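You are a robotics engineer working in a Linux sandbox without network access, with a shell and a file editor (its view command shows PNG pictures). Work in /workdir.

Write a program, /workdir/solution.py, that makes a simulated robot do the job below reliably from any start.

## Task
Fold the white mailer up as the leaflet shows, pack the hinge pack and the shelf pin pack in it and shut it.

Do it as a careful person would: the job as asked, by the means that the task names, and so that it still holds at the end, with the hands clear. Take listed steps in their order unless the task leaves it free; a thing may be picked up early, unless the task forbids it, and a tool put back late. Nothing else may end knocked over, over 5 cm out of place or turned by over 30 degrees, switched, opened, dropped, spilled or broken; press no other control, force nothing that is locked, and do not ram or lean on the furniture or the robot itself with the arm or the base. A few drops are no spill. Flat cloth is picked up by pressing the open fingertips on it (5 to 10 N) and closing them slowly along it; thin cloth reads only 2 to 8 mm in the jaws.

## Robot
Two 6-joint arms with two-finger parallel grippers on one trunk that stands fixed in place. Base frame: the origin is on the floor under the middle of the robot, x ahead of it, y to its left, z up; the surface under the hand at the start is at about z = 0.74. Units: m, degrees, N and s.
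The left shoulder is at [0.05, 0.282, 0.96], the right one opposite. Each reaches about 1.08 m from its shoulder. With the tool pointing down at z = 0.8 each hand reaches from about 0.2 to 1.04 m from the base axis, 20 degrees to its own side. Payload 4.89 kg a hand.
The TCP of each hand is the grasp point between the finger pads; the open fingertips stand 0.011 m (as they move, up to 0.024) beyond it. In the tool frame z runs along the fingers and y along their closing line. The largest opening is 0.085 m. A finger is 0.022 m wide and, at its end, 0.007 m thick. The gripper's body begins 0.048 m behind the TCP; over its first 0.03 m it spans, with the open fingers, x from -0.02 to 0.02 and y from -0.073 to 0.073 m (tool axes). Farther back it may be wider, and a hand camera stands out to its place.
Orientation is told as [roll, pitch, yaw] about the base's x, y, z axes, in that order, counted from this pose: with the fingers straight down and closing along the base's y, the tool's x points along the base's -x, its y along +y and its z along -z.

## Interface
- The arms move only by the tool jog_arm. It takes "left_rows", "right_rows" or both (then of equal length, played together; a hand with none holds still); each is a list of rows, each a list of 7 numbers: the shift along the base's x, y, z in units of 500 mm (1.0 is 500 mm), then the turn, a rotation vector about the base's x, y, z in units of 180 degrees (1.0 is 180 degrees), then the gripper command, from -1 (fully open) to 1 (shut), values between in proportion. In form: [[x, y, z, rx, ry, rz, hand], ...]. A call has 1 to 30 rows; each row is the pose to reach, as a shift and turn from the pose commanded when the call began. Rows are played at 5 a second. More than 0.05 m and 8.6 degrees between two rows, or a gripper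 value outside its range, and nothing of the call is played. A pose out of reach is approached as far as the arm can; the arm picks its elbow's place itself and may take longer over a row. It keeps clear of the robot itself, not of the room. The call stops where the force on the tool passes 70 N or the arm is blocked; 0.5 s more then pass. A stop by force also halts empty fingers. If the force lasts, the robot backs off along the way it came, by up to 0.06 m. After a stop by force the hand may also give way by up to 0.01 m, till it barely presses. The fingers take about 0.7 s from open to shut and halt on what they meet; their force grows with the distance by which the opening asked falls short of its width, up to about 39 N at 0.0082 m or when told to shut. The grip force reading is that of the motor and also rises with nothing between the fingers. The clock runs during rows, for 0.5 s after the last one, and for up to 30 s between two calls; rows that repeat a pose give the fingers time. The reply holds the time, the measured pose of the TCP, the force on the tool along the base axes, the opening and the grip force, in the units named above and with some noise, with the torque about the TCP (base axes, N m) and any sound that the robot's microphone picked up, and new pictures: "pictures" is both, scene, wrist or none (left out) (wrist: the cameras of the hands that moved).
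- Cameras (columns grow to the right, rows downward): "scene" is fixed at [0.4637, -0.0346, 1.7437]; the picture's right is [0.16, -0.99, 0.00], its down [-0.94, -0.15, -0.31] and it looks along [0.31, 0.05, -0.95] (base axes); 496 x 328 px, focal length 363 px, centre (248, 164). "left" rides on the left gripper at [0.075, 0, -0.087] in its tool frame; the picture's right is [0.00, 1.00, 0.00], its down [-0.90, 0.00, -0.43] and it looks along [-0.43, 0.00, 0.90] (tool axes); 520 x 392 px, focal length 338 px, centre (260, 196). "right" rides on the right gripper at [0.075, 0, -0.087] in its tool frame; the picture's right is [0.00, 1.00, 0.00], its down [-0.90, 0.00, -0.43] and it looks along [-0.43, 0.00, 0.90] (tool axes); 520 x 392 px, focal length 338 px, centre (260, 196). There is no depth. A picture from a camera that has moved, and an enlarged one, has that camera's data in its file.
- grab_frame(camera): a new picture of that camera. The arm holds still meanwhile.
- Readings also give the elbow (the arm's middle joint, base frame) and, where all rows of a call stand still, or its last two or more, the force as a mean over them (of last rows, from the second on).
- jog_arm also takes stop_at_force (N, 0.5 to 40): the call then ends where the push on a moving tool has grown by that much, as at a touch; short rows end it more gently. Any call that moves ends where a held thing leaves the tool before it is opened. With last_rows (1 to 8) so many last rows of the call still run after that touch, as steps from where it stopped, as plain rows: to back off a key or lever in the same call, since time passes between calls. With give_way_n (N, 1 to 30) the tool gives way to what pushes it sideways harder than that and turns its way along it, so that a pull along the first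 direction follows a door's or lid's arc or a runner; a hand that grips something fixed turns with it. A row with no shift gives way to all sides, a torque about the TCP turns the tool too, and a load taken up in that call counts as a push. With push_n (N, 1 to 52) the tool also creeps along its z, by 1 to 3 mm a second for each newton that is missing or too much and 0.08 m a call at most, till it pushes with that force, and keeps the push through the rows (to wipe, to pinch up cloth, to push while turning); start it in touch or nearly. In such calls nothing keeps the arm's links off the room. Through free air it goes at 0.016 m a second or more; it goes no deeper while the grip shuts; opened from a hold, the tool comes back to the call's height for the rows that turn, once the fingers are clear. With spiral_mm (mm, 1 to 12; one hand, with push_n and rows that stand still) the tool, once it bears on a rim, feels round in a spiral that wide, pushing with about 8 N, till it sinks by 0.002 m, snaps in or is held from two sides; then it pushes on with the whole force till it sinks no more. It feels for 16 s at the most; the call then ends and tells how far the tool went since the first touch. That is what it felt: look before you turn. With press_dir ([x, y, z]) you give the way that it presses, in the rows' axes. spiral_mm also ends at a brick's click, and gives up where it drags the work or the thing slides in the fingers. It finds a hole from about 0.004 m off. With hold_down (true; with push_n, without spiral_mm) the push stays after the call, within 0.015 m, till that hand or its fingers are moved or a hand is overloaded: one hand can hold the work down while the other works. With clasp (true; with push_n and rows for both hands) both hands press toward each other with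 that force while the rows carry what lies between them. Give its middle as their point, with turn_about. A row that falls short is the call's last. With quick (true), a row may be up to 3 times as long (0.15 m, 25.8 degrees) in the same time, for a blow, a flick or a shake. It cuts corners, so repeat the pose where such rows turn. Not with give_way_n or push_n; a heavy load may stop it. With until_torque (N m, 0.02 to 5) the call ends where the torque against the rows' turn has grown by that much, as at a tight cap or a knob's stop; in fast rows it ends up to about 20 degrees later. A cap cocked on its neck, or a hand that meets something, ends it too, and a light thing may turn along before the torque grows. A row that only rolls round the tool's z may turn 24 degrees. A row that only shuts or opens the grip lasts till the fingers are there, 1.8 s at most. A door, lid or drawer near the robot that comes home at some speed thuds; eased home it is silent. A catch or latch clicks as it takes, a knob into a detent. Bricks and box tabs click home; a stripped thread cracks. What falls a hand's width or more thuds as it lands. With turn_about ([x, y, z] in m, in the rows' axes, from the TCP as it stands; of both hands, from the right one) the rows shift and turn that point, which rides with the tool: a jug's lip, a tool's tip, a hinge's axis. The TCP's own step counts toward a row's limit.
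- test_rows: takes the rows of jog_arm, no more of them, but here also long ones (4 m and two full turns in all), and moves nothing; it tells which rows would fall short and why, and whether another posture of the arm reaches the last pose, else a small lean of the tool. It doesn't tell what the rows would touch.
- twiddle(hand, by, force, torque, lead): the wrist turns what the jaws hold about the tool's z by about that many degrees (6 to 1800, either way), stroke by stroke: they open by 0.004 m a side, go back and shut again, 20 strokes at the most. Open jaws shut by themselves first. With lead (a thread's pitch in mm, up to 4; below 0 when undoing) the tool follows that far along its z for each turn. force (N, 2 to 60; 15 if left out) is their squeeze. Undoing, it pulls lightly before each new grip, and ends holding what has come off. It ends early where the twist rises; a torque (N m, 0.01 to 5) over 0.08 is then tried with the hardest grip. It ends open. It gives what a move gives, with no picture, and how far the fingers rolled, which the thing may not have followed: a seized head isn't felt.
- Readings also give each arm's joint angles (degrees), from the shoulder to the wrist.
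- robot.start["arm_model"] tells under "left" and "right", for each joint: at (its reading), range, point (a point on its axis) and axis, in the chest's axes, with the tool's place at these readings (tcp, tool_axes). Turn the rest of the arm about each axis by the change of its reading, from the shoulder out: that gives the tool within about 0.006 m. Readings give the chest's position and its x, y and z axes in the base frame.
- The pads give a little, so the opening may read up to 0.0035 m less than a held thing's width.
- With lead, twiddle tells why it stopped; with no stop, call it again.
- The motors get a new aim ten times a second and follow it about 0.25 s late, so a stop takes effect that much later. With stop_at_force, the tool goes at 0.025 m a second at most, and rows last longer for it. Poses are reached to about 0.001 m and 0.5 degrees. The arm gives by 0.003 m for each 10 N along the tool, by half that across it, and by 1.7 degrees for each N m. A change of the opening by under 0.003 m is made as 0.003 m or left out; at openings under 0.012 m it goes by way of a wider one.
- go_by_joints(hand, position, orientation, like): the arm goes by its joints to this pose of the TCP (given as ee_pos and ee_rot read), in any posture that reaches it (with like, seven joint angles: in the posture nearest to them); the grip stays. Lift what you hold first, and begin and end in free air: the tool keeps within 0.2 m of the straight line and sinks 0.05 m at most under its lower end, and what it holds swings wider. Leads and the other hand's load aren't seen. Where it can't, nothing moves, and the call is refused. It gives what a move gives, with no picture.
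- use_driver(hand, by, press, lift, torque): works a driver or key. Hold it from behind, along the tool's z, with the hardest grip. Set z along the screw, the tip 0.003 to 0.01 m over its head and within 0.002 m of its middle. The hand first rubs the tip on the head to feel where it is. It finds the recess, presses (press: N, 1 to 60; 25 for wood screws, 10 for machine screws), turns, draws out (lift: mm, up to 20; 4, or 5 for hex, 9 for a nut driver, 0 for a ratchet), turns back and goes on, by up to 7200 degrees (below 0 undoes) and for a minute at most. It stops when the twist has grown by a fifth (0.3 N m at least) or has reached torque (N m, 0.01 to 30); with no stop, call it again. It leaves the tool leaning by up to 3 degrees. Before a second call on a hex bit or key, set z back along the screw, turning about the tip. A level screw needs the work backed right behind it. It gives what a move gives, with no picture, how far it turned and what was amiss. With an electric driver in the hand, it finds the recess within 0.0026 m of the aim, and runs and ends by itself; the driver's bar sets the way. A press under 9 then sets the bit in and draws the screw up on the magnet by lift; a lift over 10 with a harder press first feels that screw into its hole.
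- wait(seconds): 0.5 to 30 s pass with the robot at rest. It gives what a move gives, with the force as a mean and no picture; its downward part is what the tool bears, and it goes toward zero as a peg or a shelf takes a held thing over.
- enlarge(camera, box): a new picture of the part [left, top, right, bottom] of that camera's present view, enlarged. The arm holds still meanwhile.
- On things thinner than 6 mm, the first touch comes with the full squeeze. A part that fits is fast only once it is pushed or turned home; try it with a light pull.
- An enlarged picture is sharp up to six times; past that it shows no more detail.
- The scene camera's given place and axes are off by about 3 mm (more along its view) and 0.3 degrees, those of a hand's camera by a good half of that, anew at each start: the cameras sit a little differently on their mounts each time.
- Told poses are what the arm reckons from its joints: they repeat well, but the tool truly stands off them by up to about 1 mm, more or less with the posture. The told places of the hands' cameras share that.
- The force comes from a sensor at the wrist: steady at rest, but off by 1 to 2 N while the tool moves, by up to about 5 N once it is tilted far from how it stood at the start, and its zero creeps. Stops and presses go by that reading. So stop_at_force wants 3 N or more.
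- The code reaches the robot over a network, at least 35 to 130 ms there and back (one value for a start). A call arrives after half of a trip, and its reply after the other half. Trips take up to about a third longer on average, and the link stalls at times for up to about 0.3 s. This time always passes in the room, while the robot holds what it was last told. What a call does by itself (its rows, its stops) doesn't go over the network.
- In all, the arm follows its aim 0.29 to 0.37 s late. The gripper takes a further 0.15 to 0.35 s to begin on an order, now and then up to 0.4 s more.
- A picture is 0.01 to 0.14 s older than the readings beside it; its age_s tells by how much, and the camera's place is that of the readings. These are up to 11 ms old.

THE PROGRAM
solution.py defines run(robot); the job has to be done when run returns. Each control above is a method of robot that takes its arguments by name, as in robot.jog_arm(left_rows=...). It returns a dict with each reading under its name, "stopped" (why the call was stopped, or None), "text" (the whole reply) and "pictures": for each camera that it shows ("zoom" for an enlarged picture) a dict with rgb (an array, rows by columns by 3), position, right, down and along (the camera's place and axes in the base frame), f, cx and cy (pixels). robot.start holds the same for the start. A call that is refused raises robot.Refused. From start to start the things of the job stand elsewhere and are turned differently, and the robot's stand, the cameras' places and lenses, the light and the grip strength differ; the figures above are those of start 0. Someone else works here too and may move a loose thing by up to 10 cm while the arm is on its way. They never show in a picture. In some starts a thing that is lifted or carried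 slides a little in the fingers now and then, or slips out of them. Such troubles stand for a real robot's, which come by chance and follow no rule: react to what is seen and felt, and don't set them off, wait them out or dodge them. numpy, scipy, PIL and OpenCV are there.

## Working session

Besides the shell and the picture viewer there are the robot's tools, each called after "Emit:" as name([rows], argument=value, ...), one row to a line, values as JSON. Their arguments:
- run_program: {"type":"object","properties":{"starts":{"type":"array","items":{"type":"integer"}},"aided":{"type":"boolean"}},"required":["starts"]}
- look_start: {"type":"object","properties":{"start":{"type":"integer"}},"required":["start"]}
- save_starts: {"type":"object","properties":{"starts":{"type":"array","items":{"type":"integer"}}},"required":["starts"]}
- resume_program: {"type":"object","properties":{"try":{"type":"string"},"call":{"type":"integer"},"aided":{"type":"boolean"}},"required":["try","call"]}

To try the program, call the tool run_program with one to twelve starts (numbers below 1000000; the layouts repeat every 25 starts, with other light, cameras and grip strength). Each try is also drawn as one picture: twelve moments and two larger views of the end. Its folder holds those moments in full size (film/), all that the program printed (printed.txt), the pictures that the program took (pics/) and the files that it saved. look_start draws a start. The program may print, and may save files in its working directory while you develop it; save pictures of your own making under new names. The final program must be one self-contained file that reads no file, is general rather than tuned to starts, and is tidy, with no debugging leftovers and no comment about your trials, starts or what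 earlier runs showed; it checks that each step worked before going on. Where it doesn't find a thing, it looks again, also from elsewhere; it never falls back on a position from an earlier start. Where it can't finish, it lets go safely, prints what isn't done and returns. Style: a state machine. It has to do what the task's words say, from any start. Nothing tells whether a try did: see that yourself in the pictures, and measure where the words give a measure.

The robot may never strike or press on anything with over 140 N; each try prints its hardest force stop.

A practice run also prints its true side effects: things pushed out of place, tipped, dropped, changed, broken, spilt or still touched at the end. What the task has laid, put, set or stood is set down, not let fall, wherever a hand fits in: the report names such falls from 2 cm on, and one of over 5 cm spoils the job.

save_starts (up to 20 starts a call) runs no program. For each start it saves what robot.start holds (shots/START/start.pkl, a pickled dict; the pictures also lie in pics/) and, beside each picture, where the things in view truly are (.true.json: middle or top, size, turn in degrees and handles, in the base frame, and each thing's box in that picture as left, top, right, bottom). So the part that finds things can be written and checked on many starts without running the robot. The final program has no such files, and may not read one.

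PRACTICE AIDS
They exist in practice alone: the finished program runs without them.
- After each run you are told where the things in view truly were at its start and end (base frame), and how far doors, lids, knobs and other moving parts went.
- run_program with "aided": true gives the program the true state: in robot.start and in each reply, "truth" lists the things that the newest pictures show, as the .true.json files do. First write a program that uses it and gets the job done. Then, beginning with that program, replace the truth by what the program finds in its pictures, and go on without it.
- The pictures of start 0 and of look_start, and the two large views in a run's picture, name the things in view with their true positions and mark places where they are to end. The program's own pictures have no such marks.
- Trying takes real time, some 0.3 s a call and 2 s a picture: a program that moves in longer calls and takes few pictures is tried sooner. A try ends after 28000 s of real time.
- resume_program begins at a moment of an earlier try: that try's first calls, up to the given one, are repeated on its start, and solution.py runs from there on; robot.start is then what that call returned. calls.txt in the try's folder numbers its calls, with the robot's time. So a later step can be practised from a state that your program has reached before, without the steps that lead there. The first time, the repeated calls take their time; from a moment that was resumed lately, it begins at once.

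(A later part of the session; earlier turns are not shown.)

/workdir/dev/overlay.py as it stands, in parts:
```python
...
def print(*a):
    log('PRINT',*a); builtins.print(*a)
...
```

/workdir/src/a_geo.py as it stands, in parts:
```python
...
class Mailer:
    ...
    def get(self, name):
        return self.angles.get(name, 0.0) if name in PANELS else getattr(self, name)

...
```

View /workdir/pics/end.png

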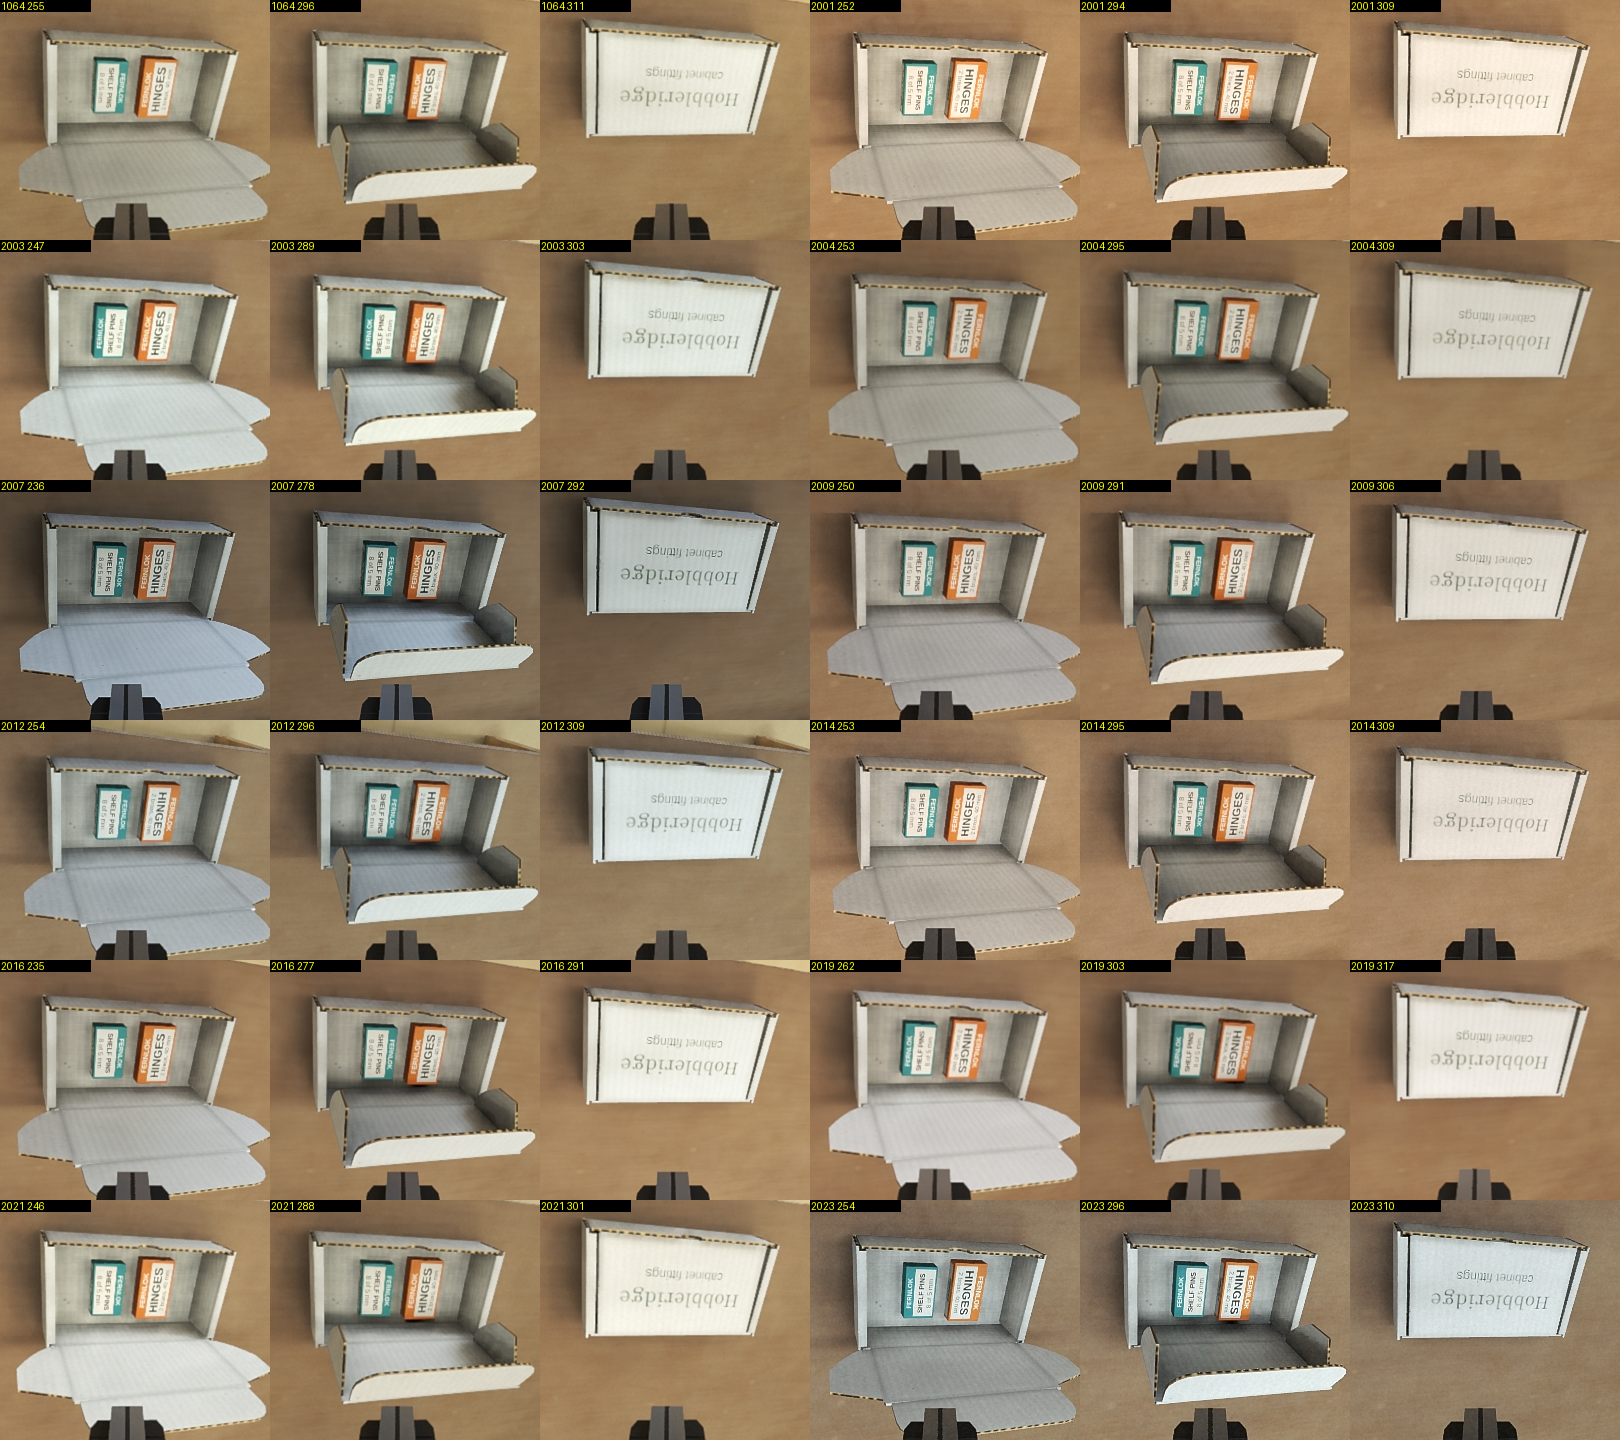

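```bash
cd /workdir && md5sum solution.py keep_v4.py && wc -l solution.py && ls && ls -d */086* 086* 2>/dev/null | head -20
```

```text
e60eba598297f7822ea55d91641f7396  solution.py
e60eba598297f7822ea55d91641f7396  keep_v4.py
1600 solution.py
__pycache__
cl.sh
dev
ds.sh
endm.py
geo.py
keep_v1.py
keep_v2.py
keep_v3.py
keep_v4.py
lg.sh
mk.sh
mont.py
pics
rect.py
rect2.py
rs.sh
runs
shots
sm.sh
solution.py
src
src_bak8
src_v1
src_v2
src_v3
src_v4
start0
tab.py
xs.sh
runs/086_start1064
runs/086_start2001
runs/086_start2003
runs/086_start2004
runs/086_start2007
runs/086_start2009
runs/086_start2012
runs/086_start2014
runs/086_start2016
runs/086_start2019
runs/086_start2021
runs/086_start2023
```

```bash
cd /workdir && d=$(find . -maxdepth 3 -type d -name '086_start1064' | head -1); echo $d; ls $d; sed -n 50,75p $d/calls.txt; cat $d/printed.txt; cat mk.sh; ls src_v4
```

```text
./runs/086_start1064
calls.txt
film
film.png
pics
printed.txt
solution.py
50 80.8 s jog_arm
51 80.9 s grab_frame
52 81.0 s grab_frame
53 83.8 s jog_arm
54 85.2 s jog_arm
55 96.1 s jog_arm
56 97.0 s jog_arm
57 100.1 s jog_arm
58 100.2 s grab_frame
59 100.3 s grab_frame
60 103.0 s jog_arm
61 104.5 s jog_arm
62 108.3 s jog_arm
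63 109.2 s jog_arm
64 112.2 s jog_arm
65 112.3 s grab_frame
66 112.5 s grab_frame
67 116.4 s jog_arm
68 117.9 s jog_arm
69 126.7 s jog_arm
70 127.6 s jog_arm
71 130.7 s jog_arm
72 130.8 s grab_frame
73 130.9 s grab_frame
74 133.6 s jog_arm
75 135.1 s jog_arm
The mailer is folded, packed and shut.
#!/bin/bash
cd /workdir
if [ -z "$1" ]; then cat src/*.py > solution.py; else cat src/*.py dev/overlay.py dev/$1.py > solution.py; fi
python3 -m py_compile solution.py
a_geo.py
b_vision.py
c_arms.py
d_folds.py
e_job.py
```

```bash
cd /workdir && grep -n "def align" -A110 src_v4/e_job.py | head -220; grep -n "def slide" -A70 src_v4/*.py | head -120; ls dev
```

```text
298:    def align(self):
299-        """Slides the blank under two fingertips until its front wall overhangs the table's edge."""
300-        arms, mailer = self.arms, self.inspect()
301-        way, twist = self.way_to_edge(), wrap(-90 - mailer.yaw)
302-        if abs(twist) < 2 and abs(way[0]) < 4 and abs(way[1]) < 15:
303-            return self.back_wall if self.mounts else self.calibrate
304-        self.begin('sliding the blank to the edge', 20)
305-        # The fingers slip on the card, so it follows them by about half.
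306-        twist = np.clip(twist / 0.45, -120, 120) if np.linalg.norm(way) < 70 else 0
307-        way *= min(1 / 0.55, 90 / np.linalg.norm(way))
308-        middle, apart = (V(0, 0, 0), 125) if mailer.get('back wall') > 20 else (BLANK_MIDDLE, 90)
309-        arms.work_at(mailer.origin() + RZ(mailer.yaw) @ middle, -90)
310-        axes = {s: RY(22 * s) @ RX(12) @ DOWN for s in SIDES}
311-        on_card = CARD + bulk(axes[1])
312-
313-        def finger(s, part, z):
314-            return way @ arms.axes * (part - 0.22) + RZ(twist * (part - 0.5)) @ V(apart * s, 0, 0) + (0, 0, z)
315-
316-        arms.move_both({s: [to(finger(s, 0, 60), axes[s], 0), to(finger(s, 0, on_card + 3))] for s in SIDES})
317-        arms.move_both({s: STILL * 4 for s in SIDES}, push_n=6, press_dir=[0, 0, -1])
318-        heights = {s: arms.tip(s)[2] for s in SIDES}
319-        parts = np.linspace(0, 1, int(abs(twist) / 12) + 3)[1:]
320-        arms.move_both({s: [to(finger(s, part, heights[s])) for part in parts] + STILL for s in SIDES}, 60,
321-                       push_n=6, press_dir=[0, 0, -1], stop_at_force=25)
322-        arms.move_both({s: [to(arms.pose(s)[0] + (0, 0, 20))] for s in SIDES})
323-        yaw = mailer.yaw + 0.45 * twist
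324-        x, y, _ = arms.origin + 0.55 * way - RZ(yaw) @ middle
325-        self.mailer = mailer.changed({'x': x, 'y': y, 'yaw': yaw})
326-        return self.align
327-
328-    def calibrate(self):
329-        """The flat blank, seen from two places by each hand, shows how the cameras really sit."""
330-        self.inspect()
331-        views = self.views + self.look((230, 40, 270), (120, 40, 0), 80)
332-        mounts = dict.fromkeys(SIDES.values())
333-        mailer = fit_mailer(views, self.mailer, {'x': 20, 'y': 20, 'yaw': 10}, mounts=mounts)
334-        if share_seen(views, mailer) < 0.85:
335-            self.begin('checking the cameras')
336-            return self.align
337-        self.mailer, self.mounts = mailer, mounts
338-        edges = [find_table_edge(view, self.z, self.edge - 25, self.edge + 25) for view in views]
339-        self.edge = np.median([edge for edge in edges if edge] or [self.edge])
340-        return self.back_wall
341-
342-    def overhangs(self):
343-        return abs(self.mailer.x - self.edge - OVERHANGING) < 8 and abs(wrap(self.mailer.yaw + 90)) < 5
344-
345-    def back_wall(self):
346-        angle = self.inspect().get('back wall')
347-        if angle > 65:
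348-            return self.front_wall
349-        if angle < 12 and not self.overhangs():
350-            return self.align
351-        self.begin('raising the back wall', folds={'back wall': 80})
352-        self.mailer.angles.setdefault('lid', 0)
353-        fold_back_wall(self.arms, angle)
354-        return self.back_wall
355-
356-    def front_wall(self):
357-        angle = self.inspect().get('front wall')
358-        if angle > (82 if self.tries.get('raising the front wall', 0) < 2 else 75):
359-            return self.ears
360-        if angle < 25 and not self.overhangs():
361-            return self.align
362-        self.begin('raising the front wall',
363-                   folds={'front wall': 87, 'left front ear': BENT_BACK, 'right front ear': BENT_BACK})
364-        fold_front_wall(self.arms, angle)
365-        return self.front_wall
366-
367-    def hold_front_wall(self, s, y=None):
368-        """Takes the mailer by its front wall and brings it from the table's edge to where both hands reach it."""
369-        mailer = self.mailer
370-        place = mailer.changed({'x': min(self.edge + SETTLED, FARTHEST), 'yaw': np.clip(mailer.yaw, -93, -87),
371-                                'y': np.clip(mailer.y, -15, 15) if y is None else y})
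372-        take_front_wall(self.arms, s, mailer.get('front wall'), 33 if self.packed else 26, place)
373-        self.mailer = place
374-
375-    def settled(self):
376-        return -20 < self.mailer.x - min(self.edge + SETTLED, FARTHEST) < 10 and abs(wrap(self.mailer.yaw + 90)) < 7
377-
378-    def slide_box(self, y):
379-        self.begin('sliding the box', 12)
380-        s = -1 if y > self.mailer.y else 1
381-        self.hold_front_wall(s, y)
382-        leave_front_wall(self.arms, s)
383-
384-    def ears(self):
385-        mailer = self.inspect()
386-        for s in (1, -1):
387-            ears = {f'{SIDES[s]} {name} ear': end for name, end in (('back', 1), ('front', -1))}
388-            ears = {name: end for name, end in ears.items() if mailer.get(name) < 72}
389-            if ears:
390-                self.begin(f'folding the {SIDES[s]} ears in', folds=dict.fromkeys(ears, 90))
391-                self.hold_front_wall(-s)
392-                for name, end in ears.items():
393-                    fold_ear(self.arms, s, end, mailer.get(name), 90 - mailer.get('back wall') if end > 0 else 0)
394-                leave_front_wall(self.arms, -s)
395-                return self.ears
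396-        return self.side_walls
397-
398-    def side_walls(self):
399-        arms, mailer = self.arms, self.inspect()
400-        loose = [s for s in (1, -1) if f'{SIDES[s]} inner wall' not in self.fixed
401-                 or mailer.get(f'{SIDES[s]} outer wall') < 80]
402-        if not loose:
403-            self.fix(name for name in PANELS if name.endswith(('wall', 'ear')))
404-            return self.pack
405-        if abs(mailer.y) > 30 or not self.settled():
406-            self.slide_box(0)
407-            return self.side_walls
408-        self.begin('folding the side walls')
src_v4/e_job.py:378:    def slide_box(self, y):
src_v4/e_job.py-379-        self.begin('sliding the box', 12)
src_v4/e_job.py-380-        s = -1 if y > self.mailer.y else 1
src_v4/e_job.py-381-        self.hold_front_wall(s, y)
src_v4/e_job.py-382-        leave_front_wall(self.arms, s)
src_v4/e_job.py-383-
src_v4/e_job.py-384-    def ears(self):
src_v4/e_job.py-385-        mailer = self.inspect()
src_v4/e_job.py-386-        for s in (1, -1):
src_v4/e_job.py-387-            ears = {f'{SIDES[s]} {name} ear': end for name, end in (('back', 1), ('front', -1))}
src_v4/e_job.py-388-            ears = {name: end for name, end in ears.items() if mailer.get(name) < 72}
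src_v4/e_job.py-389-            if ears:
src_v4/e_job.py-390-                self.begin(f'folding the {SIDES[s]} ears in', folds=dict.fromkeys(ears, 90))
src_v4/e_job.py-391-                self.hold_front_wall(-s)
src_v4/e_job.py-392-                for name, end in ears.items():
src_v4/e_job.py-393-                    fold_ear(self.arms, s, end, mailer.get(name), 90 - mailer.get('back wall') if end > 0 else 0)
src_v4/e_job.py-394-                leave_front_wall(self.arms, -s)
src_v4/e_job.py-395-                return self.ears
src_v4/e_job.py-396-        return self.side_walls
src_v4/e_job.py-397-
src_v4/e_job.py-398-    def side_walls(self):
src_v4/e_job.py-399-        arms, mailer = self.arms, self.inspect()
src_v4/e_job.py-400-        loose = [s for s in (1, -1) if f'{SIDES[s]} inner wall' not in self.fixed
src_v4/e_job.py-401-                 or mailer.get(f'{SIDES[s]} outer wall') < 80]
src_v4/e_job.py-402-        if not loose:
src_v4/e_job.py-403-            self.fix(name for name in PANELS if name.endswith(('wall', 'ear')))
src_v4/e_job.py-404-            return self.pack
src_v4/e_job.py-405-        if abs(mailer.y) > 30 or not self.settled():
src_v4/e_job.py-406-            self.slide_box(0)
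src_v4/e_job.py-407-            return self.side_walls
src_v4/e_job.py-408-        self.begin('folding the side walls')
src_v4/e_job.py-409-        wall = mailer.get('back wall')
src_v4/e_job.py-410-        if len(loose) == 1:
src_v4/e_job.py-411-            arms.move(-loose[0], [to((-EAR_CREASE * loose[0], -40, 100), ASTRIDE, 26)])
src_v4/e_job.py-412-        for s in loose:
src_v4/e_job.py-413-            outer, top, inner = folds = [f'{SIDES[s]} {name}' for name in SPRUNG_SIDE]
src_v4/e_job.py-414-            sprung, first = mailer.get(outer) > 25, s != loose[-1]
src_v4/e_job.py-415-            if not first:
src_v4/e_job.py-416-                take_side_wall(arms, -s)
src_v4/e_job.py-417-                if len(loose) == 2:
src_v4/e_job.py-418-                    leave_side(arms, s)
src_v4/e_job.py-419-            elif sprung:
src_v4/e_job.py-420-                take_ears(arms, -s)
src_v4/e_job.py-421-            else:
src_v4/e_job.py-422-                self.expect({'back wall': 80})
src_v4/e_job.py-423-                draw_back_wall_up(arms, s, wall)
src_v4/e_job.py-424-                take_ears(arms, -s)
src_v4/e_job.py-425-                leave_side(arms, s)
src_v4/e_job.py-426-            self.expect(dict(zip(folds, SPRUNG_SIDE.values())))
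src_v4/e_job.py-427-            (catch_side if sprung else raise_side)(arms, s)
src_v4/e_job.py-428-            if first and sprung:
src_v4/e_job.py-429-                leave_side(arms, -s)
src_v4/e_job.py-430-                draw_back_wall_up(arms, -s, wall)
src_v4/e_job.py-431-            lock_side(arms, s)
src_v4/e_job.py-432-            self.expect({outer: 90, 'front wall': 90, 'back wall': 90})
src_v4/e_job.py-433-            self.fix([top, inner])
src_v4/e_job.py-434-        for hand in (-s, s):
src_v4/e_job.py-435-            leave_side(arms, hand)
src_v4/e_job.py-436-        return self.side_walls
src_v4/e_job.py-437-
src_v4/e_job.py-438-    def pack(self):
src_v4/e_job.py-439-        arms, mailer = self.arms, self.inspect()
src_v4/e_job.py-440-        for name, half in zip(PACKS, SIDES):
src_v4/e_job.py-441-            extent = extent_in_box(self.views, name, mailer)
src_v4/e_job.py-442-            if extent is not None:
src_v4/e_job.py-443-                if name in self.packed and abs(extent[:, 0]).max() < 72:
src_v4/e_job.py-444-                    continue
src_v4/e_job.py-445-                self.begin(f'shifting the {name} in the box')
src_v4/e_job.py-446-                half = 1 if extent[:, 0].mean() > 0 else -1
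src_v4/e_job.py-447-                draw_pack(arms, half, extent.mean(0))
src_v4/e_job.py-448-                self.packed[name] = half
acc.py
b0.py
b1.py
chk.py
drop.py
dry.py
e1.py
e10.py
e11.py
e12.py
e13.py
e14.py
e15.py
e16.py
e17.py
e18.py
e19.py
e2.py
e3.py
e4.py
e5.py
e6.py
e7.py
e8.py
e9.py
lib.py
lk.py
model.py
onblank.py
overlay.py
s1.py
s2.py
s3.py
s4.py
s5.py
s6.py
s7.py
st.py
steps.py
t1.py
t10.py
t11.py
t12.py
t13.py
t14.py
t15.py
t2.py
t3.py
t4.py
t5.py
t6.py
t7.py
t8.py
t9.py
tr.py
u1.py
vis.py
vt.py
x.py
x1.py
```

```bash
cd /workdir && cat src_v4/c_arms.py | sed -n 1,220p; cat dev/overlay.py | head -80
```

```text
# ---------------------------------------------------------------- moving

class Failed(Exception):
    """A step did not come out as it should."""


class OutOfReach(Failed):
    """A hand did not get to its place."""


class GivenUp(Exception):
    """The job cannot be finished."""


TOOL_AT_ZERO = np.diag([-1.0, 1.0, -1.0])
DOWN = RZ(90) @ TOOL_AT_ZERO    # fingers down, closing along u, camera towards the robot
CAMERA_PLACE = V(75, 0, -111)   # in the tool's axes, from the shut fingertips
WIDE = 85


def to(tip=None, axes=None, opening=None, speed=None):
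    """A waypoint; what is left out stays as it is."""
    return tip, axes, opening, speed


STILL = [to()]


def tip_length(opening):
    """How far the fingertips stand beyond the TCP."""
    return 24 - 53.8 * (0.9962 - np.sqrt(1 - (opening / 114.3 - 0.087) ** 2))


def leaning(tilt, towards, roll=0):
    """The hand with its wrist tilted towards a direction (0 is +u, 90 is +v)."""
    return RZ(towards + 90) @ RX(tilt) @ RZ(roll - towards - 90) @ DOWN


def bulk(axes, direction=V(0, 0, 1)):
    """How far the corners of the shut fingertips stand out from their middle in a direction."""
    return 11 * abs(direction @ axes[:, 0]) + 6.5 * abs(direction @ axes[:, 1])


def pushing(point, normal, axes, outward=None, overlap=0):
    """The shut fingertips against a panel's back at a point, to push it along its normal.

    Where the fingers lie across the panel's border, outward leads to it and overlap is its distance.
    """
    shank = -axes[:, 2]
    across_border = overlap * max(0, normal @ shank) / max(shank @ outward, 0.3) if overlap else 0
    return to(point - normal * (bulk(axes, normal) + across_border + CARD / 2), axes, 0)


def looking(eye, target, roll=0):
    """The pose that puts the camera at eye, with the target in the part of its picture that the fingers leave free."""
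    gaze = (V(*target) - eye) / np.linalg.norm(V(*target) - eye)
    x = np.cross(RZ(roll) @ DOWN[:, 1], gaze)
    x /= np.linalg.norm(x)
    axes = np.column_stack([x, np.cross(gaze, x), gaze]) @ RY(13.5)
    return to(eye - axes @ CAMERA_PLACE, axes, 0)


def gripper_shape(opening, whole):
    """Convex parts round the fingers (or the whole gripper), in the tool's axes from the fingertips."""
    def slab(half_width, outline):
        return V(*[(x, y, -back) for x in (-half_width, half_width) for y, back in outline])

    h = opening / 2
    finger = [(h - 2, -2), (h + 9, -2), (h + 16, 38), (h - 2, 42)]
    links = [(h, 40), (h + 16, 37), (h + 34, 48), (66 + h / 4, 85), (40, 110), (0, 100)]
    parts = [slab(width, [(s * y, back) for y, back in outline])
             for s in SIDES for width, outline in ((13.5, finger), (18, links))]
    if whole:
        parts += [slab(48, [(-48, 90), (48, 90), (-60, 330), (60, 330)]),
                  slab(32, [(-26, 90), (26, 90), (-26, 145), (26, 145)]) + (70, 0, 0)]
    return parts


class Arms:
    """Both arms, moved along waypoints in a work frame. A hand is -1 (left) or 1 (right)."""

    def __init__(self, robot):
        self.robot, self.reply = robot, robot.start
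        self.origin, self.axes = V(0, 0, TABLE_Z), RZ(-90)
        self.aim = {s: (*self.measured(s), self.opening(s)) for s in SIDES}
        self.clicks = 0

    def call(self, control, **arguments):
        try:
            reply = getattr(self.robot, control)(**arguments)
        except self.robot.Refused as refusal:
            raise Failed(f'the robot refused a call: {refusal}')
        if 'left_ee_pos' in reply:
            self.reply = reply
        self.clicks += 'click' in str(reply.get('heard'))
        return reply

    def work_at(self, origin, yaw):
        self.origin, self.axes = V(*origin), RZ(yaw)

    def measured(self, s):
        turned = Rotation.from_euler('xyz', self.reply[SIDES[s] + '_ee_rot'], degrees=True).as_matrix()
        return 1000 * V(*self.reply[SIDES[s] + '_ee_pos']), turned @ TOOL_AT_ZERO

    def opening(self, s):
        return 1000 * self.reply[SIDES[s] + '_gripper_width']

    def local(self, tcp, axes, opening):
        return (tcp + axes[:, 2] * tip_length(opening) - self.origin) @ self.axes, self.axes.T @ axes, opening

    def tip(self, s):
        """Where the fingertips are."""
        return self.local(*self.measured(s), self.opening(s))[0]

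    def pose(self, s):
        """The pose that the hand was last told."""
        return self.local(*self.aim[s])

    def follow(self, s):
        """Takes the pose that the hand has as the one it was told."""
        self.aim[s] = (*self.measured(s), self.aim[s][2])

    def grippers(self, camera):
        """The grippers' parts as that camera may see them, in the base frame."""
        parts = []
        for s, side in SIDES.items():
            tcp, axes = self.measured(s)
            tip = tcp + axes[:, 2] * tip_length(self.opening(s))
            parts += [tip + part @ axes.T for part in gripper_shape(self.opening(s), side != camera)]
        return parts

    def path(self, s, waypoints, speed, turn_rate=40):
        """The poses of the TCP in the base frame, five to a second."""
        poses, now = [], self.pose(s)
        for *goal, own_speed in waypoints:
            tip, axes, opening = now
            now = [old if new is None else new for old, new in zip(now, goal)]
            shift, swing = V(*now[0]) - tip, Rotation.from_matrix(now[1] @ axes.T).as_rotvec()
            seconds = max((np.linalg.norm(shift) + 24 * np.linalg.norm(swing)) / (own_speed or speed),
                          np.degrees(np.linalg.norm(swing)) / turn_rate, abs(now[2] - opening) / 125)
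            count = max(1, int(np.ceil(5 * seconds - 1e-6)))
            for t in np.arange(1, count + 1) / count:
                turned = self.axes @ Rotation.from_rotvec(swing * t).as_matrix() @ axes
                width = opening + (now[2] - opening) * t
                poses.append((self.origin + self.axes @ (tip + shift * t) - turned[:, 2] * tip_length(width),
                              turned, width))
            now[0] = V(*now[0])
        return poses

    def rows(self, s, poses):
        tcp, axes, _ = self.aim[s]
        return [[*map(float, (place - tcp) / 500),
                 *map(float, Rotation.from_matrix(turned @ axes.T).as_rotvec() / np.pi),
                 float(np.clip(1 - 2 * opening / WIDE, -1, 1))] for place, turned, opening in poses]

    def move_both(self, ways, speed=220, **options):
        """Takes each hand through its waypoints. True if a touch that was asked for ended the move."""
        paths = {s: self.path(s, way, speed) for s, way in ways.items()}
        length = max(map(len, paths.values()))
        paths = {s: path + path[-1:] * (length - len(path)) for s, path in paths.items()}
        done = 0
        while done < length:
            end = min(length, done + 30)
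            while end > done + 1 and any(Rotation.from_matrix(pose[1] @ self.aim[s][1].T).magnitude() > 2.9
                                         for s in paths for pose in paths[s][done:end]):
                end -= 1
            rows = {SIDES[s] + '_rows': self.rows(s, paths[s][done:end]) for s in paths}
            stopped = self.call('jog_arm', **rows, **options)['stopped']
            slid_off = bool(stopped) and 'left the tool' in stopped
            if slid_off:
                row = re.search(r'row (\d+)', stopped)
                end = min(end, done + max(1, int(row.group(1)))) if row else end
            short = [s for s in paths if np.linalg.norm(self.measured(s)[0] - paths[s][end - 1][0]) > 22]
            for s in paths:
                self.aim[s] = paths[s][end - 1]
                if stopped or short or 'push_n' in options:
                    self.follow(s)
            if short and not stopped and 'push_n' not in options:
                raise OutOfReach('a hand did not get to its place')
            if stopped and not slid_off:
                if 'stop_at_force' in options:
                    return True
                raise Failed(f'a move was stopped: {stopped}')
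            done = max(done + 1, end - 1) if slid_off else end
        return False

    def move(self, s, waypoints, speed=220, **options):
        return self.move_both({s: waypoints}, speed, **options)

    def reaches(self, s, waypoints):
        reply = self.call('test_rows', **{SIDES[s] + '_rows': self.rows(s, self.path(s, waypoints, 5000, 5000))})
        return 'fall short' not in reply['text']

    def wait(self, seconds):
        self.call('wait', seconds=seconds)

    def hold_down(self, s, u, v, axes):
        """Presses the card on the table, and keeps pressing while the other hand works."""
        self.move(s, [to((u, v, CARD + bulk(axes) + 3), axes, 0)], 120)
        self.move(s, STILL * 5, push_n=22, hold_down=True, press_dir=[0, 0, -1])
        if abs(self.tip(s)[2] - bulk(axes) - CARD) > 6:
            raise Failed('the mailer is not under the hand')

    def lift_off(self, s, shift):
        self.move(s, [to(self.pose(s)[0] + shift)] + STILL * 2, 200)
        self.follow(s)


import builtins, pickle, sys, os
np.set_printoptions(precision=1, suppress=True, linewidth=200)
def log(*a):
    with open('log.txt','a') as f: builtins.print(*a,file=f)
def print(*a):
    log('PRINT',*a); builtins.print(*a)
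TRUTH={}; SEEN=[]; COUNT=[0]; PICS=[0]
def _note(r):
    if 'truth' in r:
        SEEN[:]=[t['name'].replace('white mailer','').strip() for t in r['truth']]
        for n,t in zip(SEEN,r['truth']): TRUTH[n]=t
def _short(n): return ''.join(x[0] for x in n.split()) if n!='lid' else 'lid'
def true_pose():
    t=TRUTH.get('')
    if t is None: return None
    return V(*t['centre'])*1000,t['yaw'],'' in SEEN
def _ang(self):
    o=' '.join(f"{_short(n)}={TRUTH[n]['now']:.0f}" for n in sorted(SEEN) if 'now' in TRUTH[n] and abs(TRUTH[n]['now'])>0.4)
    p=true_pose()
    if p and p[2]:
        d=(p[0]-self.origin)@self.axes; o+=f" @{d[0]:.0f},{d[1]:.0f},{d[2]:.0f} y{p[1]:.0f}"+(f" tilt{TRUTH['']['tilt']}" if TRUTH[''].get('tilt') else '')
    return o
_call=Arms.call
def _logged(self,control,**k):
    if not COUNT[0]: _note(self.robot.start)
    r=_call(self,control,**k); _note(r); COUNT[0]+=1
    f=sys._getframe(1); where=[]
    while f:
        if f.f_code.co_name not in ('move','move_both','<dictcomp>','<listcomp>','wait') and len(where)<2: where.append(f'{f.f_code.co_name}:{f.f_lineno}')
        f=f.f_back
    g=lambda v:','.join(f'{x:.1f}' for x in v)
    if control in ('jog_arm','wait'):
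        hs=[s for s in SIDES if SIDES[s]+'_rows' in k or np.linalg.norm(self.reply[SIDES[s]+'_contact_force'])>7]
        log(f"[{COUNT[0]} {r['clock']:.0f}s {'<'.join(where)}]",*[f"{SIDES[s][0]}:{g(self.tip(s))} F {g(V(*r[SIDES[s]+'_contact_force'])@self.axes)} w{self.opening(s):.1f} g{r[SIDES[s]+'_finger_force']:.0f}" for s in hs],'|',_ang(self),*(['STOP',r['stopped'][:70]] if r['stopped'] else []),*(['HEARD',r['heard']] if r.get('heard') else []),*(['FELLSHORT'] if 'fell short' in r['text'] or 'short by' in r['text'] else []))
    if control=='test_rows': log(f"[{COUNT[0]} test_rows]",{k:v for k,v in r.items() if k!='truth'} if 'VERB' in globals() else r['text'][:100])
    if control in ('grab_frame','enlarge'):
        PICS[0]+=1
        with open(f'v{PICS[0]:03d}.pkl','wb') as fh: pickle.dump(dict(camera=k['camera'],control=control,picture=r['pictures']['zoom' if control=='enlarge' else k['camera']],grippers=self.grippers(k['camera']),truth={n:TRUTH[n] for n in SEEN},known=dict(TRUTH),where=where,call=COUNT[0]),fh)
    return r
Arms.call=_logged
USE_TRUTH=False
_recognise=recognise
def true_mailer(m):
    t=TRUTH.get(''); ang=dict(m.angles)
    for n in PANELS:
        if n in FRESH and 'now' in TRUTH[n] and (n in ang or abs(TRUTH[n]['now'])>3): ang[n]=TRUTH[n]['now']
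    if '' not in FRESH: return Mailer(m.x,m.y,m.yaw,m.z,ang)
    return Mailer(t['centre'][0]*1000,t['centre'][1]*1000,t['yaw'],m.z,ang)
FRESH=set()
_view=Job.view
def _v(self,camera,box=None):
    v=_view(self,camera,box)
    if camera!='right': FRESH.clear()
    FRESH.update(SEEN); v.number=PICS[0]; return v
Job.view=_v
def recognise(views,mailer,doubtful,fixed,**k):
    m=_recognise(views,mailer,doubtful,fixed,**k); t=true_mailer(m or mailer)
    with open('looks.txt','a') as f: f.write(repr(dict(views=[v.number for v in views],guess=(float(mailer.x),float(mailer.y),float(mailer.yaw),float(mailer.z),{k:float(v) for k,v in mailer.angles.items()}),doubtful=list(doubtful),fixed=sorted(fixed),true=(float(t.x),float(t.y),float(t.yaw),float(t.z),{k:float(v) for k,v in t.angles.items()}),fresh=sorted(FRESH),mounts={k:[float(x) for x in v] for k,v in JOB[0].mounts.items()},colours={k:[float(x) for x in v] for k,v in JOB[0].table_colours.items()}))+'\n')
    if m is None: log('LOOK',[v.number for v in views],'none')
    else:
        e,n=agreement(views,m)
        log('LOOK',[v.number for v in views],f'{n/e:.2f}/{e} err',V(m.x-t.x,m.y-t.y,wrap(m.yaw-t.yaw)),'guess',V(mailer.x-t.x,mailer.y-t.y,wrap(mailer.yaw-t.yaw)),*[f'{_short(k)}={m.get(k):.0f}/{t.get(k):.0f}' for k in t.angles if k in doubtful or abs(m.get(k)-t.get(k))>3],'' if '' in FRESH else 'nobase')
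    return t if USE_TRUTH and mailer.angles else m
_find_pack=find_pack
def find_pack(view,name,z,wanted):
    p=_find_pack(view,name,z,wanted); t=TRUTH.get(name)
    if p or name in SEEN: log('PACK',name[:5],view.number,'none' if p is None else (p.foot[:2]-1000*V(*t['centre'][:2]) if t else '?',t and round(float(wrap(p.yaw-t['yaw'],180)),1),float(p.size[2])),t and (t['centre'],t['yaw'],t.get('tilt')))
    return p
JOB=[None]
_begin=Job.begin
def _b(self,task,*a,**k):
    JOB[0]=self; log('BEGIN',task,'call',COUNT[0])
    with open(f'state{COUNT[0]:03d}.txt','w') as f: f.write(repr(dump(self)))
    return _begin(self,task,*a,**k)
Job.begin=_b
def dump(j):
    m=j.mailer; L=lambda v:[float(x) for x in v]
    return dict(edge=j.edge and float(j.edge),ends={k:float(v) for k,v in j.ends.items()},colours={k:L(v) for k,v in j.table_colours.items()},mounts={k:L(v) for k,v in j.mounts.items()},
      mailer=m and (float(m.x),float(m.y),float(m.yaw),float(m.z),{k:float(v) for k,v in m.angles.items()}),packs={k:(L(p.size),*L(p.foot[:2]),float(p.yaw),float(p.foot[2])) for k,p in j.packs.items()},packed=dict(j.packed),fixed=sorted(j.fixed))
def restore(j,d):
```

```bash
cd /workdir && cat > solution.py <<'EOF'
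def run(robot):
    print(robot.start.get('stopped'))
    print(robot.start.get('text'))
EOF
```

```text
(no output)
```

Emit:
resume_program(try="086_start1064", call=62)

```text
start 1064: the program ran to its end; ended at 108 s after 0 calls; force stops 1, the hardest at 70 N; side effects: mailer is still touched; mailer back is still touched; mailer lid is still touched; picture: runs/087_start1064/film.png
truly, at the start (base frame, m): white mailer middle [0.871, 0.059, 0.741], turned 116.0 degrees; hinge pack middle [0.863, 0.273, 0.749], turned 118.0 degrees; white mailer inside top [0.868, 0.057, 0.743], turned 116.0 degrees; shelf pin pack middle [0.832, -0.308, 0.749], turned 62.0 degrees; white mailer left lid wing middle [0.779, -0.105, 0.741], turned to 0.0 degrees (shut 90.0, open 0.0); white mailer right inner wall middle [0.79, 0.223, 0.741], turned to 0.0 degrees (shut 90.0, open 0.0); white mailer tuck flap middle [0.668, -0.042, 0.741], turned to -0.0 degrees (shut 90.0, open 0.0); white mailer left back ear middle [0.855, -0.08, 0.741], turned to 0.0 degrees (shut 90.0, open 0.0); white mailer right wall top middle [0.802, 0.197, 0.741], turned to -0.0 degrees (shut 90.0, open 0.0); white mailer lid middle [0.733, -0.01, 0.741], turned to -0.0 degrees (shut 90.0, open 0.0); white mailer right outer wall middle [0.816, 0.171, 0.741], turned to -0.0 degrees (shut 90.0, open 0.0); white mailer right back ear middle [0.751, 0.13, 0.741], turned to 0.0 degrees (shut 90.0, open 0.0); white mailer right front ear middle [0.888, 0.198, 0.741], turned to -0.0 degrees (shut 90.0, open 0.0); white mailer back wall middle [0.801, 0.024, 0.741], turned to -0.0 degrees (shut 90.0, open 0.0); white mailer left inner wall middle [0.953, -0.106, 0.741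], turned to 0.0 degrees (shut 90.0, open 0.0); white mailer left wall top middle [0.94, -0.08, 0.741], turned to -0.0 degrees (shut 90.0, open 0.0)
truly, at the end (base frame, m): white mailer middle [0.688, 0.049, 0.742], turned -148.0 degrees; hinge pack middle [0.708, 0.385, 0.749], turned 180.0 degrees; white mailer inside top [0.69, 0.045, 0.743], turned -148.0 degrees; shelf pin pack middle [0.71, -0.385, 0.749], turned 0.0 degrees; white mailer right lid wing middle [0.679, -0.139, 0.742], turned to 1.3 degrees (shut 90.0, open 0.0); white mailer right back ear middle [0.628, -0.078, 0.742], turned to 1.2 degrees (shut 90.0, open 0.0); white mailer left outer wall middle [0.794, 0.114, 0.742], turned to 0.0 degrees (shut 90.0, open 0.0); white mailer back wall middle [0.729, -0.018, 0.741], turned to -0.0 degrees (shut 90.0, open 0.0); white mailer lid middle [0.769, -0.083, 0.742], turned to 0.1 degrees (shut 90.0, open 0.0); white mailer front wall middle [0.647, 0.115, 0.742], turned to 0.3 degrees (shut 90.0, open 0.0); white mailer left wall top middle [0.819, 0.13, 0.742], turned to -0.0 degrees (shut 90.0, open 0.0); white mailer left back ear middle [0.828, 0.045, 0.742], turned to 0.6 degrees (shut 90.0, open 0.0); white mailer left inner wall middle [0.844, 0.145, 0.742], turned to -0.0 degrees (shut 90.0, open 0.0); white mailer right outer wall middle [0.581, -0.017, 0.742], turned to 0.3 degrees (shut 90.0, open 0.0); white mailer right wall top middle [0.556, -0.033, 0.742], turned to 0.0 degrees (shut 90.0, open 0.0); white mailer tuck flap middle [0.807, -0.145, 0.742], turned to 0.3 degrees (shut 90.0, open 0.0)
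truly, parts that move: white mailer left lid wing turns from 90 (shut) to 0 (open) degrees: 0 at the start, 0 to 0.5 on the way, 0.5 at the end; white mailer right inner wall turns from 90 (shut) to 0 (open) degrees: 0 at the start, 0 to 0 on the way, 0 at the end; white mailer tuck flap turns from 90 (shut) to 0 (open) degrees: -0 at the start, -0 to 0.3 on the way, 0.3 at the end; white mailer left back ear turns from 90 (shut) to 0 (open) degrees: 0 at the start, 0 to 0.6 on the way, 0.6 at the end; white mailer right wall top turns from 90 (shut) to 0 (open) degrees: -0 at the start, -0 to -0 on the way, 0 at the end; white mailer lid turns from 90 (shut) to 0 (open) degrees: -0 at the start, -0 to 0.1 on the way, 0.1 at the end; white mailer right outer wall turns from 90 (shut) to 0 (open) degrees: -0 at the start, -0 to 0.3 on the way, 0.3 at the end; white mailer right back ear turns from 90 (shut) to 0 (open) degrees: 0 at the start, 0 to 1.2 on the way, 1.2 at the end
stopped in row 10 (right hand): the force on the tool passed its limit at 70 N (the readings are from after the stop); the commanded pose is now the measured one
clock: 108.3
left_ee_pos: [0.7351, 0.1013, 0.768]
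left_ee_rot: [-22.4, -10.9, 4.5]
left_contact_force: [0.2, -0.7, 0.9]
left_torque: [0.12, -0.08, 0.02]
left_gripper_width: 0.0
left_finger_force: 21.5
left_joint angles: [8.6, 45.4, 0.0, 94.2, 155.3, 70.6, 13.7]
left_elbow: [0.3579, 0.3682, 1.2589]
right_ee_pos: [0.6809, -0.0873, 0.7695]
right_ee_rot: [22.7, -11.1, -4.4]
right_contact_force: [0.7, 0.2, 1.6]
right_torque: [-0.04, -0.04, -0.02]
right_gripper_width: 0.0088
right_finger_force: 2.8
right_joint angles: [10.6, 41.5, 0.0, 102.9, 161.1, 70.9, 15.6]
right_elbow: [0.3357, -0.361, 1.2779]
left joints allow a turn about the tool's z of: [180.0, -160.0]
right joints allow a turn about the tool's z of: [160.0, -190.0]
chest position: [-0.0001, 0.0003, 0.9598]
chest axes: [[1.0, 0.0001, 0.0001], [-0.0001, 1.0, -0.0001], [-0.0001, 0.0001, 1.0]]
stops so far: 1, the hardest at 70 N
stopped in row 10 (right hand): the force on the tool passed its limit at 70 N (the readings are from after the stop); the commanded pose is now the measured one
```

```bash
cd /workdir && cp keep_v4.py solution.py && md5sum solution.py
```

```text
e60eba598297f7822ea55d91641f7396  solution.py
```

View /workdir/runs/087_start1064/film.png

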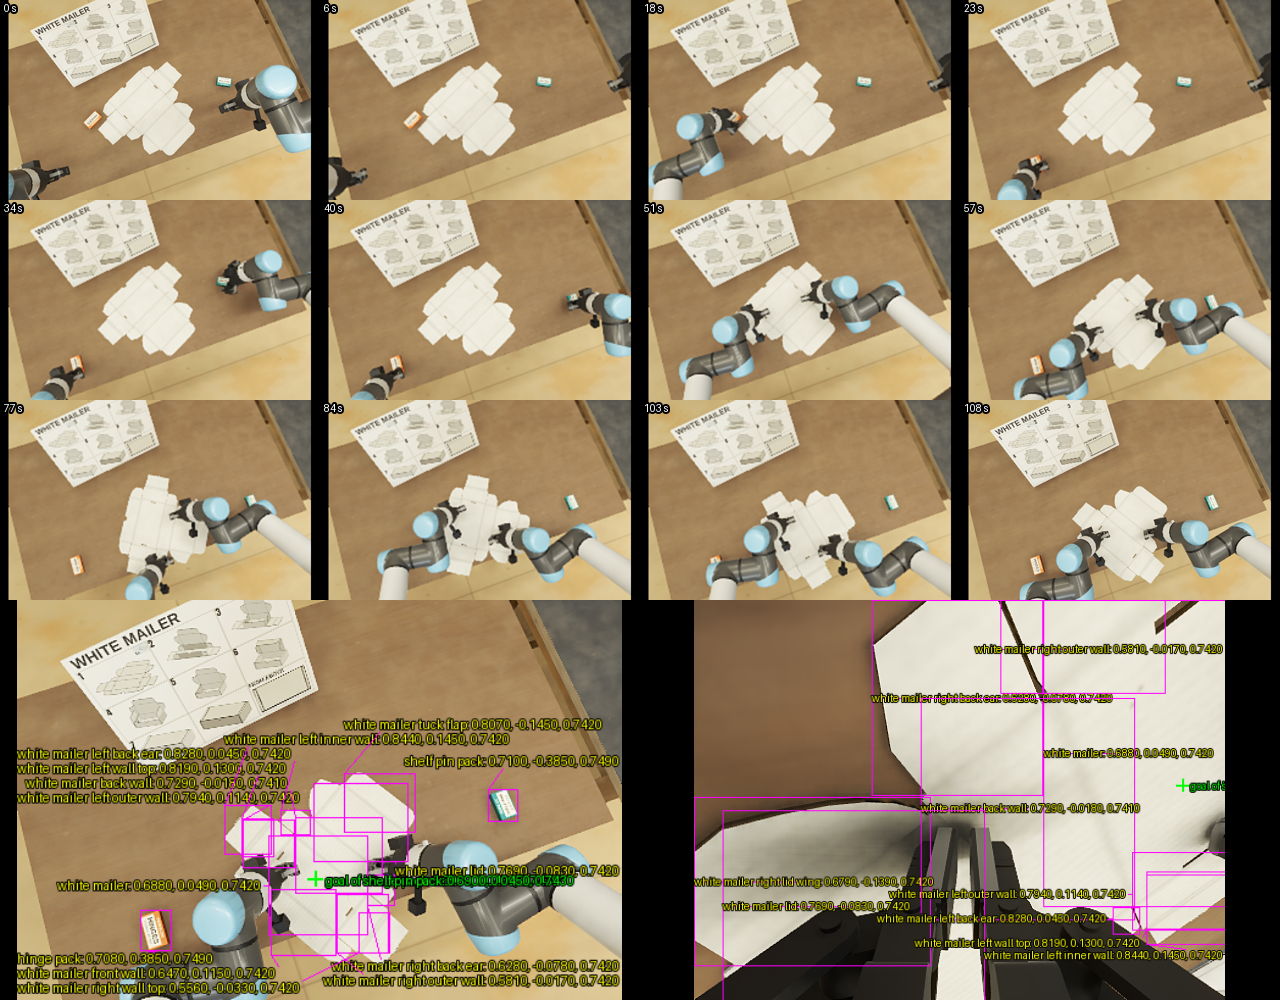

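```bash
cd /workdir && ls runs/087_start1064 runs/087_start1064/film; cat > solution.py <<'EOF'
def run(robot):
    print(robot.start.get('stopped'))
    print(robot.start.get('text'))
EOF
```

```text
runs/087_start1064:
calls.txt
film
film.png
printed.txt
solution.py

runs/087_start1064/film:
00_0s.png
01_6s.png
02_18s.png
03_23s.png
04_34s.png
05_40s.png
06_51s.png
07_57s.png
08_77s.png
09_84s.png
10_103s.png
11_108s.png
```

Emit:
resume_program(try="086_start1064", call=61)

```text
start 1064: the program ran to its end; ended at 105 s after 0 calls; force stops 0; side effects: mailer is still touched; mailer back is still touched; mailer right back ear is still touched; picture: runs/088_start1064/film.png
truly, at the start (base frame, m): white mailer middle [0.871, 0.059, 0.741], turned 116.0 degrees; hinge pack middle [0.863, 0.273, 0.749], turned 118.0 degrees; white mailer inside top [0.868, 0.057, 0.743], turned 116.0 degrees; shelf pin pack middle [0.832, -0.308, 0.749], turned 62.0 degrees; white mailer left lid wing middle [0.779, -0.105, 0.741], turned to 0.0 degrees (shut 90.0, open 0.0); white mailer right inner wall middle [0.79, 0.223, 0.741], turned to 0.0 degrees (shut 90.0, open 0.0); white mailer tuck flap middle [0.668, -0.042, 0.741], turned to -0.0 degrees (shut 90.0, open 0.0); white mailer left back ear middle [0.855, -0.08, 0.741], turned to 0.0 degrees (shut 90.0, open 0.0); white mailer right wall top middle [0.802, 0.197, 0.741], turned to -0.0 degrees (shut 90.0, open 0.0); white mailer lid middle [0.733, -0.01, 0.741], turned to -0.0 degrees (shut 90.0, open 0.0); white mailer right outer wall middle [0.816, 0.171, 0.741], turned to -0.0 degrees (shut 90.0, open 0.0); white mailer right back ear middle [0.751, 0.13, 0.741], turned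 to 0.0 degrees (shut 90.0, open 0.0); white mailer right front ear middle [0.888, 0.198, 0.741], turned to -0.0 degrees (shut 90.0, open 0.0); white mailer back wall middle [0.801, 0.024, 0.741], turned to -0.0 degrees (shut 90.0, open 0.0); white mailer left inner wall middle [0.953, -0.106, 0.741], turned to 0.0 degrees (shut 90.0, open 0.0); white mailer left wall top middle [0.94, -0.08, 0.741], turned to -0.0 degrees (shut 90.0, open 0.0)
truly, at the end (base frame, m): white mailer middle [0.704, 0.05, 0.741], turned -169.0 degrees; hinge pack middle [0.708, 0.385, 0.749], turned 180.0 degrees; white mailer inside top [0.704, 0.046, 0.743], turned -169.0 degrees; shelf pin pack middle [0.71, -0.385, 0.749], turned 0.0 degrees; white mailer right back ear middle [0.604, -0.048, 0.741], turned to 0.0 degrees (shut 90.0, open 0.0); white mailer left outer wall middle [0.826, 0.074, 0.741], turned to 0.0 degrees (shut 90.0, open 0.0); white mailer left wall top middle [0.855, 0.08, 0.742], turned to -0.0 degrees (shut 90.0, open 0.0); white mailer right lid wing middle [0.63, -0.123, 0.742], turned to 0.5 degrees (shut 90.0, open 0.0); white mailer left back ear middle [0.833, -0.002, 0.742], turned to 0.6 degrees (shut 90.0, open 0.0); white mailer right outer wall middle [0.581, 0.025, 0.742], turned to 0.1 degrees (shut 90.0, open 0.0); white mailer left front ear middle [0.803, 0.148, 0.742], turned to 0.0 degrees (shut 90.0, open 0.0); white mailer back wall middle [0.719, -0.027, 0.741], turned to -0.0 degrees (shut 90.0, open 0.0); white mailer right wall top middle [0.552, 0.019, 0.742], turned to 0.0 degrees (shut 90.0, open 0.0); white mailer left inner wall middle [0.884, 0.086, 0.742], turned to -0.0 degrees (shut 90.0, open 0.0); white mailer front wall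 middle [0.688, 0.126, 0.742], turned to 0.3 degrees (shut 90.0, open 0.0); white mailer lid middle [0.734, -0.102, 0.741], turned to 0.0 degrees (shut 90.0, open 0.0)
truly, parts that move: white mailer left lid wing turns from 90 (shut) to 0 (open) degrees: 0 at the start, 0 to 0.5 on the way, 0.5 at the end; white mailer right inner wall turns from 90 (shut) to 0 (open) degrees: 0 at the start, 0 to 0 on the way, 0 at the end; white mailer tuck flap turns from 90 (shut) to 0 (open) degrees: -0 at the start, -0 to 0.3 on the way, 0.3 at the end; white mailer left back ear turns from 90 (shut) to 0 (open) degrees: 0 at the start, 0 to 0.6 on the way, 0.6 at the end; white mailer right wall top turns from 90 (shut) to 0 (open) degrees: -0 at the start, -0 to -0 on the way, 0 at the end; white mailer lid turns from 90 (shut) to 0 (open) degrees: -0 at the start, -0 to 0.1 on the way, 0 at the end; white mailer right outer wall turns from 90 (shut) to 0 (open) degrees: -0 at the start, -0 to 0.1 on the way, 0.1 at the end; white mailer right back ear turns from 90 (shut) to 0 (open) degrees: 0 at the start, 0 to 0.4 on the way, 0 at the end
None
clock: 104.5
left_ee_pos: [0.7815, 0.0628, 0.7671]
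left_ee_rot: [-22.5, -10.7, 4.5]
left_contact_force: [-1.6, -0.1, 6.3]
left_mean force: [-1.26, 0.15, 4.62]
left_torque: [0.04, -0.04, 0.03]
left_gripper_width: 0.0
left_finger_force: 21.3
left_joint angles: [11.1, 51.1, 0.0, 82.2, 149.6, 71.2, 16.2]
left_elbow: [0.383, 0.35, 1.2271]
right_ee_pos: [0.6287, -0.0441, 0.7677]
right_ee_rot: [22.6, -11.2, -4.5]
right_contact_force: [-0.8, -1.4, 5.2]
right_mean force: [-0.78, -1.33, 4.43]
right_torque: [0.17, 0.04, 0.06]
right_gripper_width: 0.0
right_finger_force: 21.3
right_joint angles: [15.8, 39.9, 0.0, 107.8, 166.1, 72.6, 20.9]
right_elbow: [0.3202, -0.3389, 1.2861]
left joints allow a turn about the tool's z of: [190.0, -160.0]
right joints allow a turn about the tool's z of: [150.0, -190.0]
chest position: [-0.0003, 0.0002, 0.9598]
chest axes: [[1.0, 0.0, 0.0004], [0.0, 1.0, 0.0], [-0.0004, 0.0, 1.0]]
```

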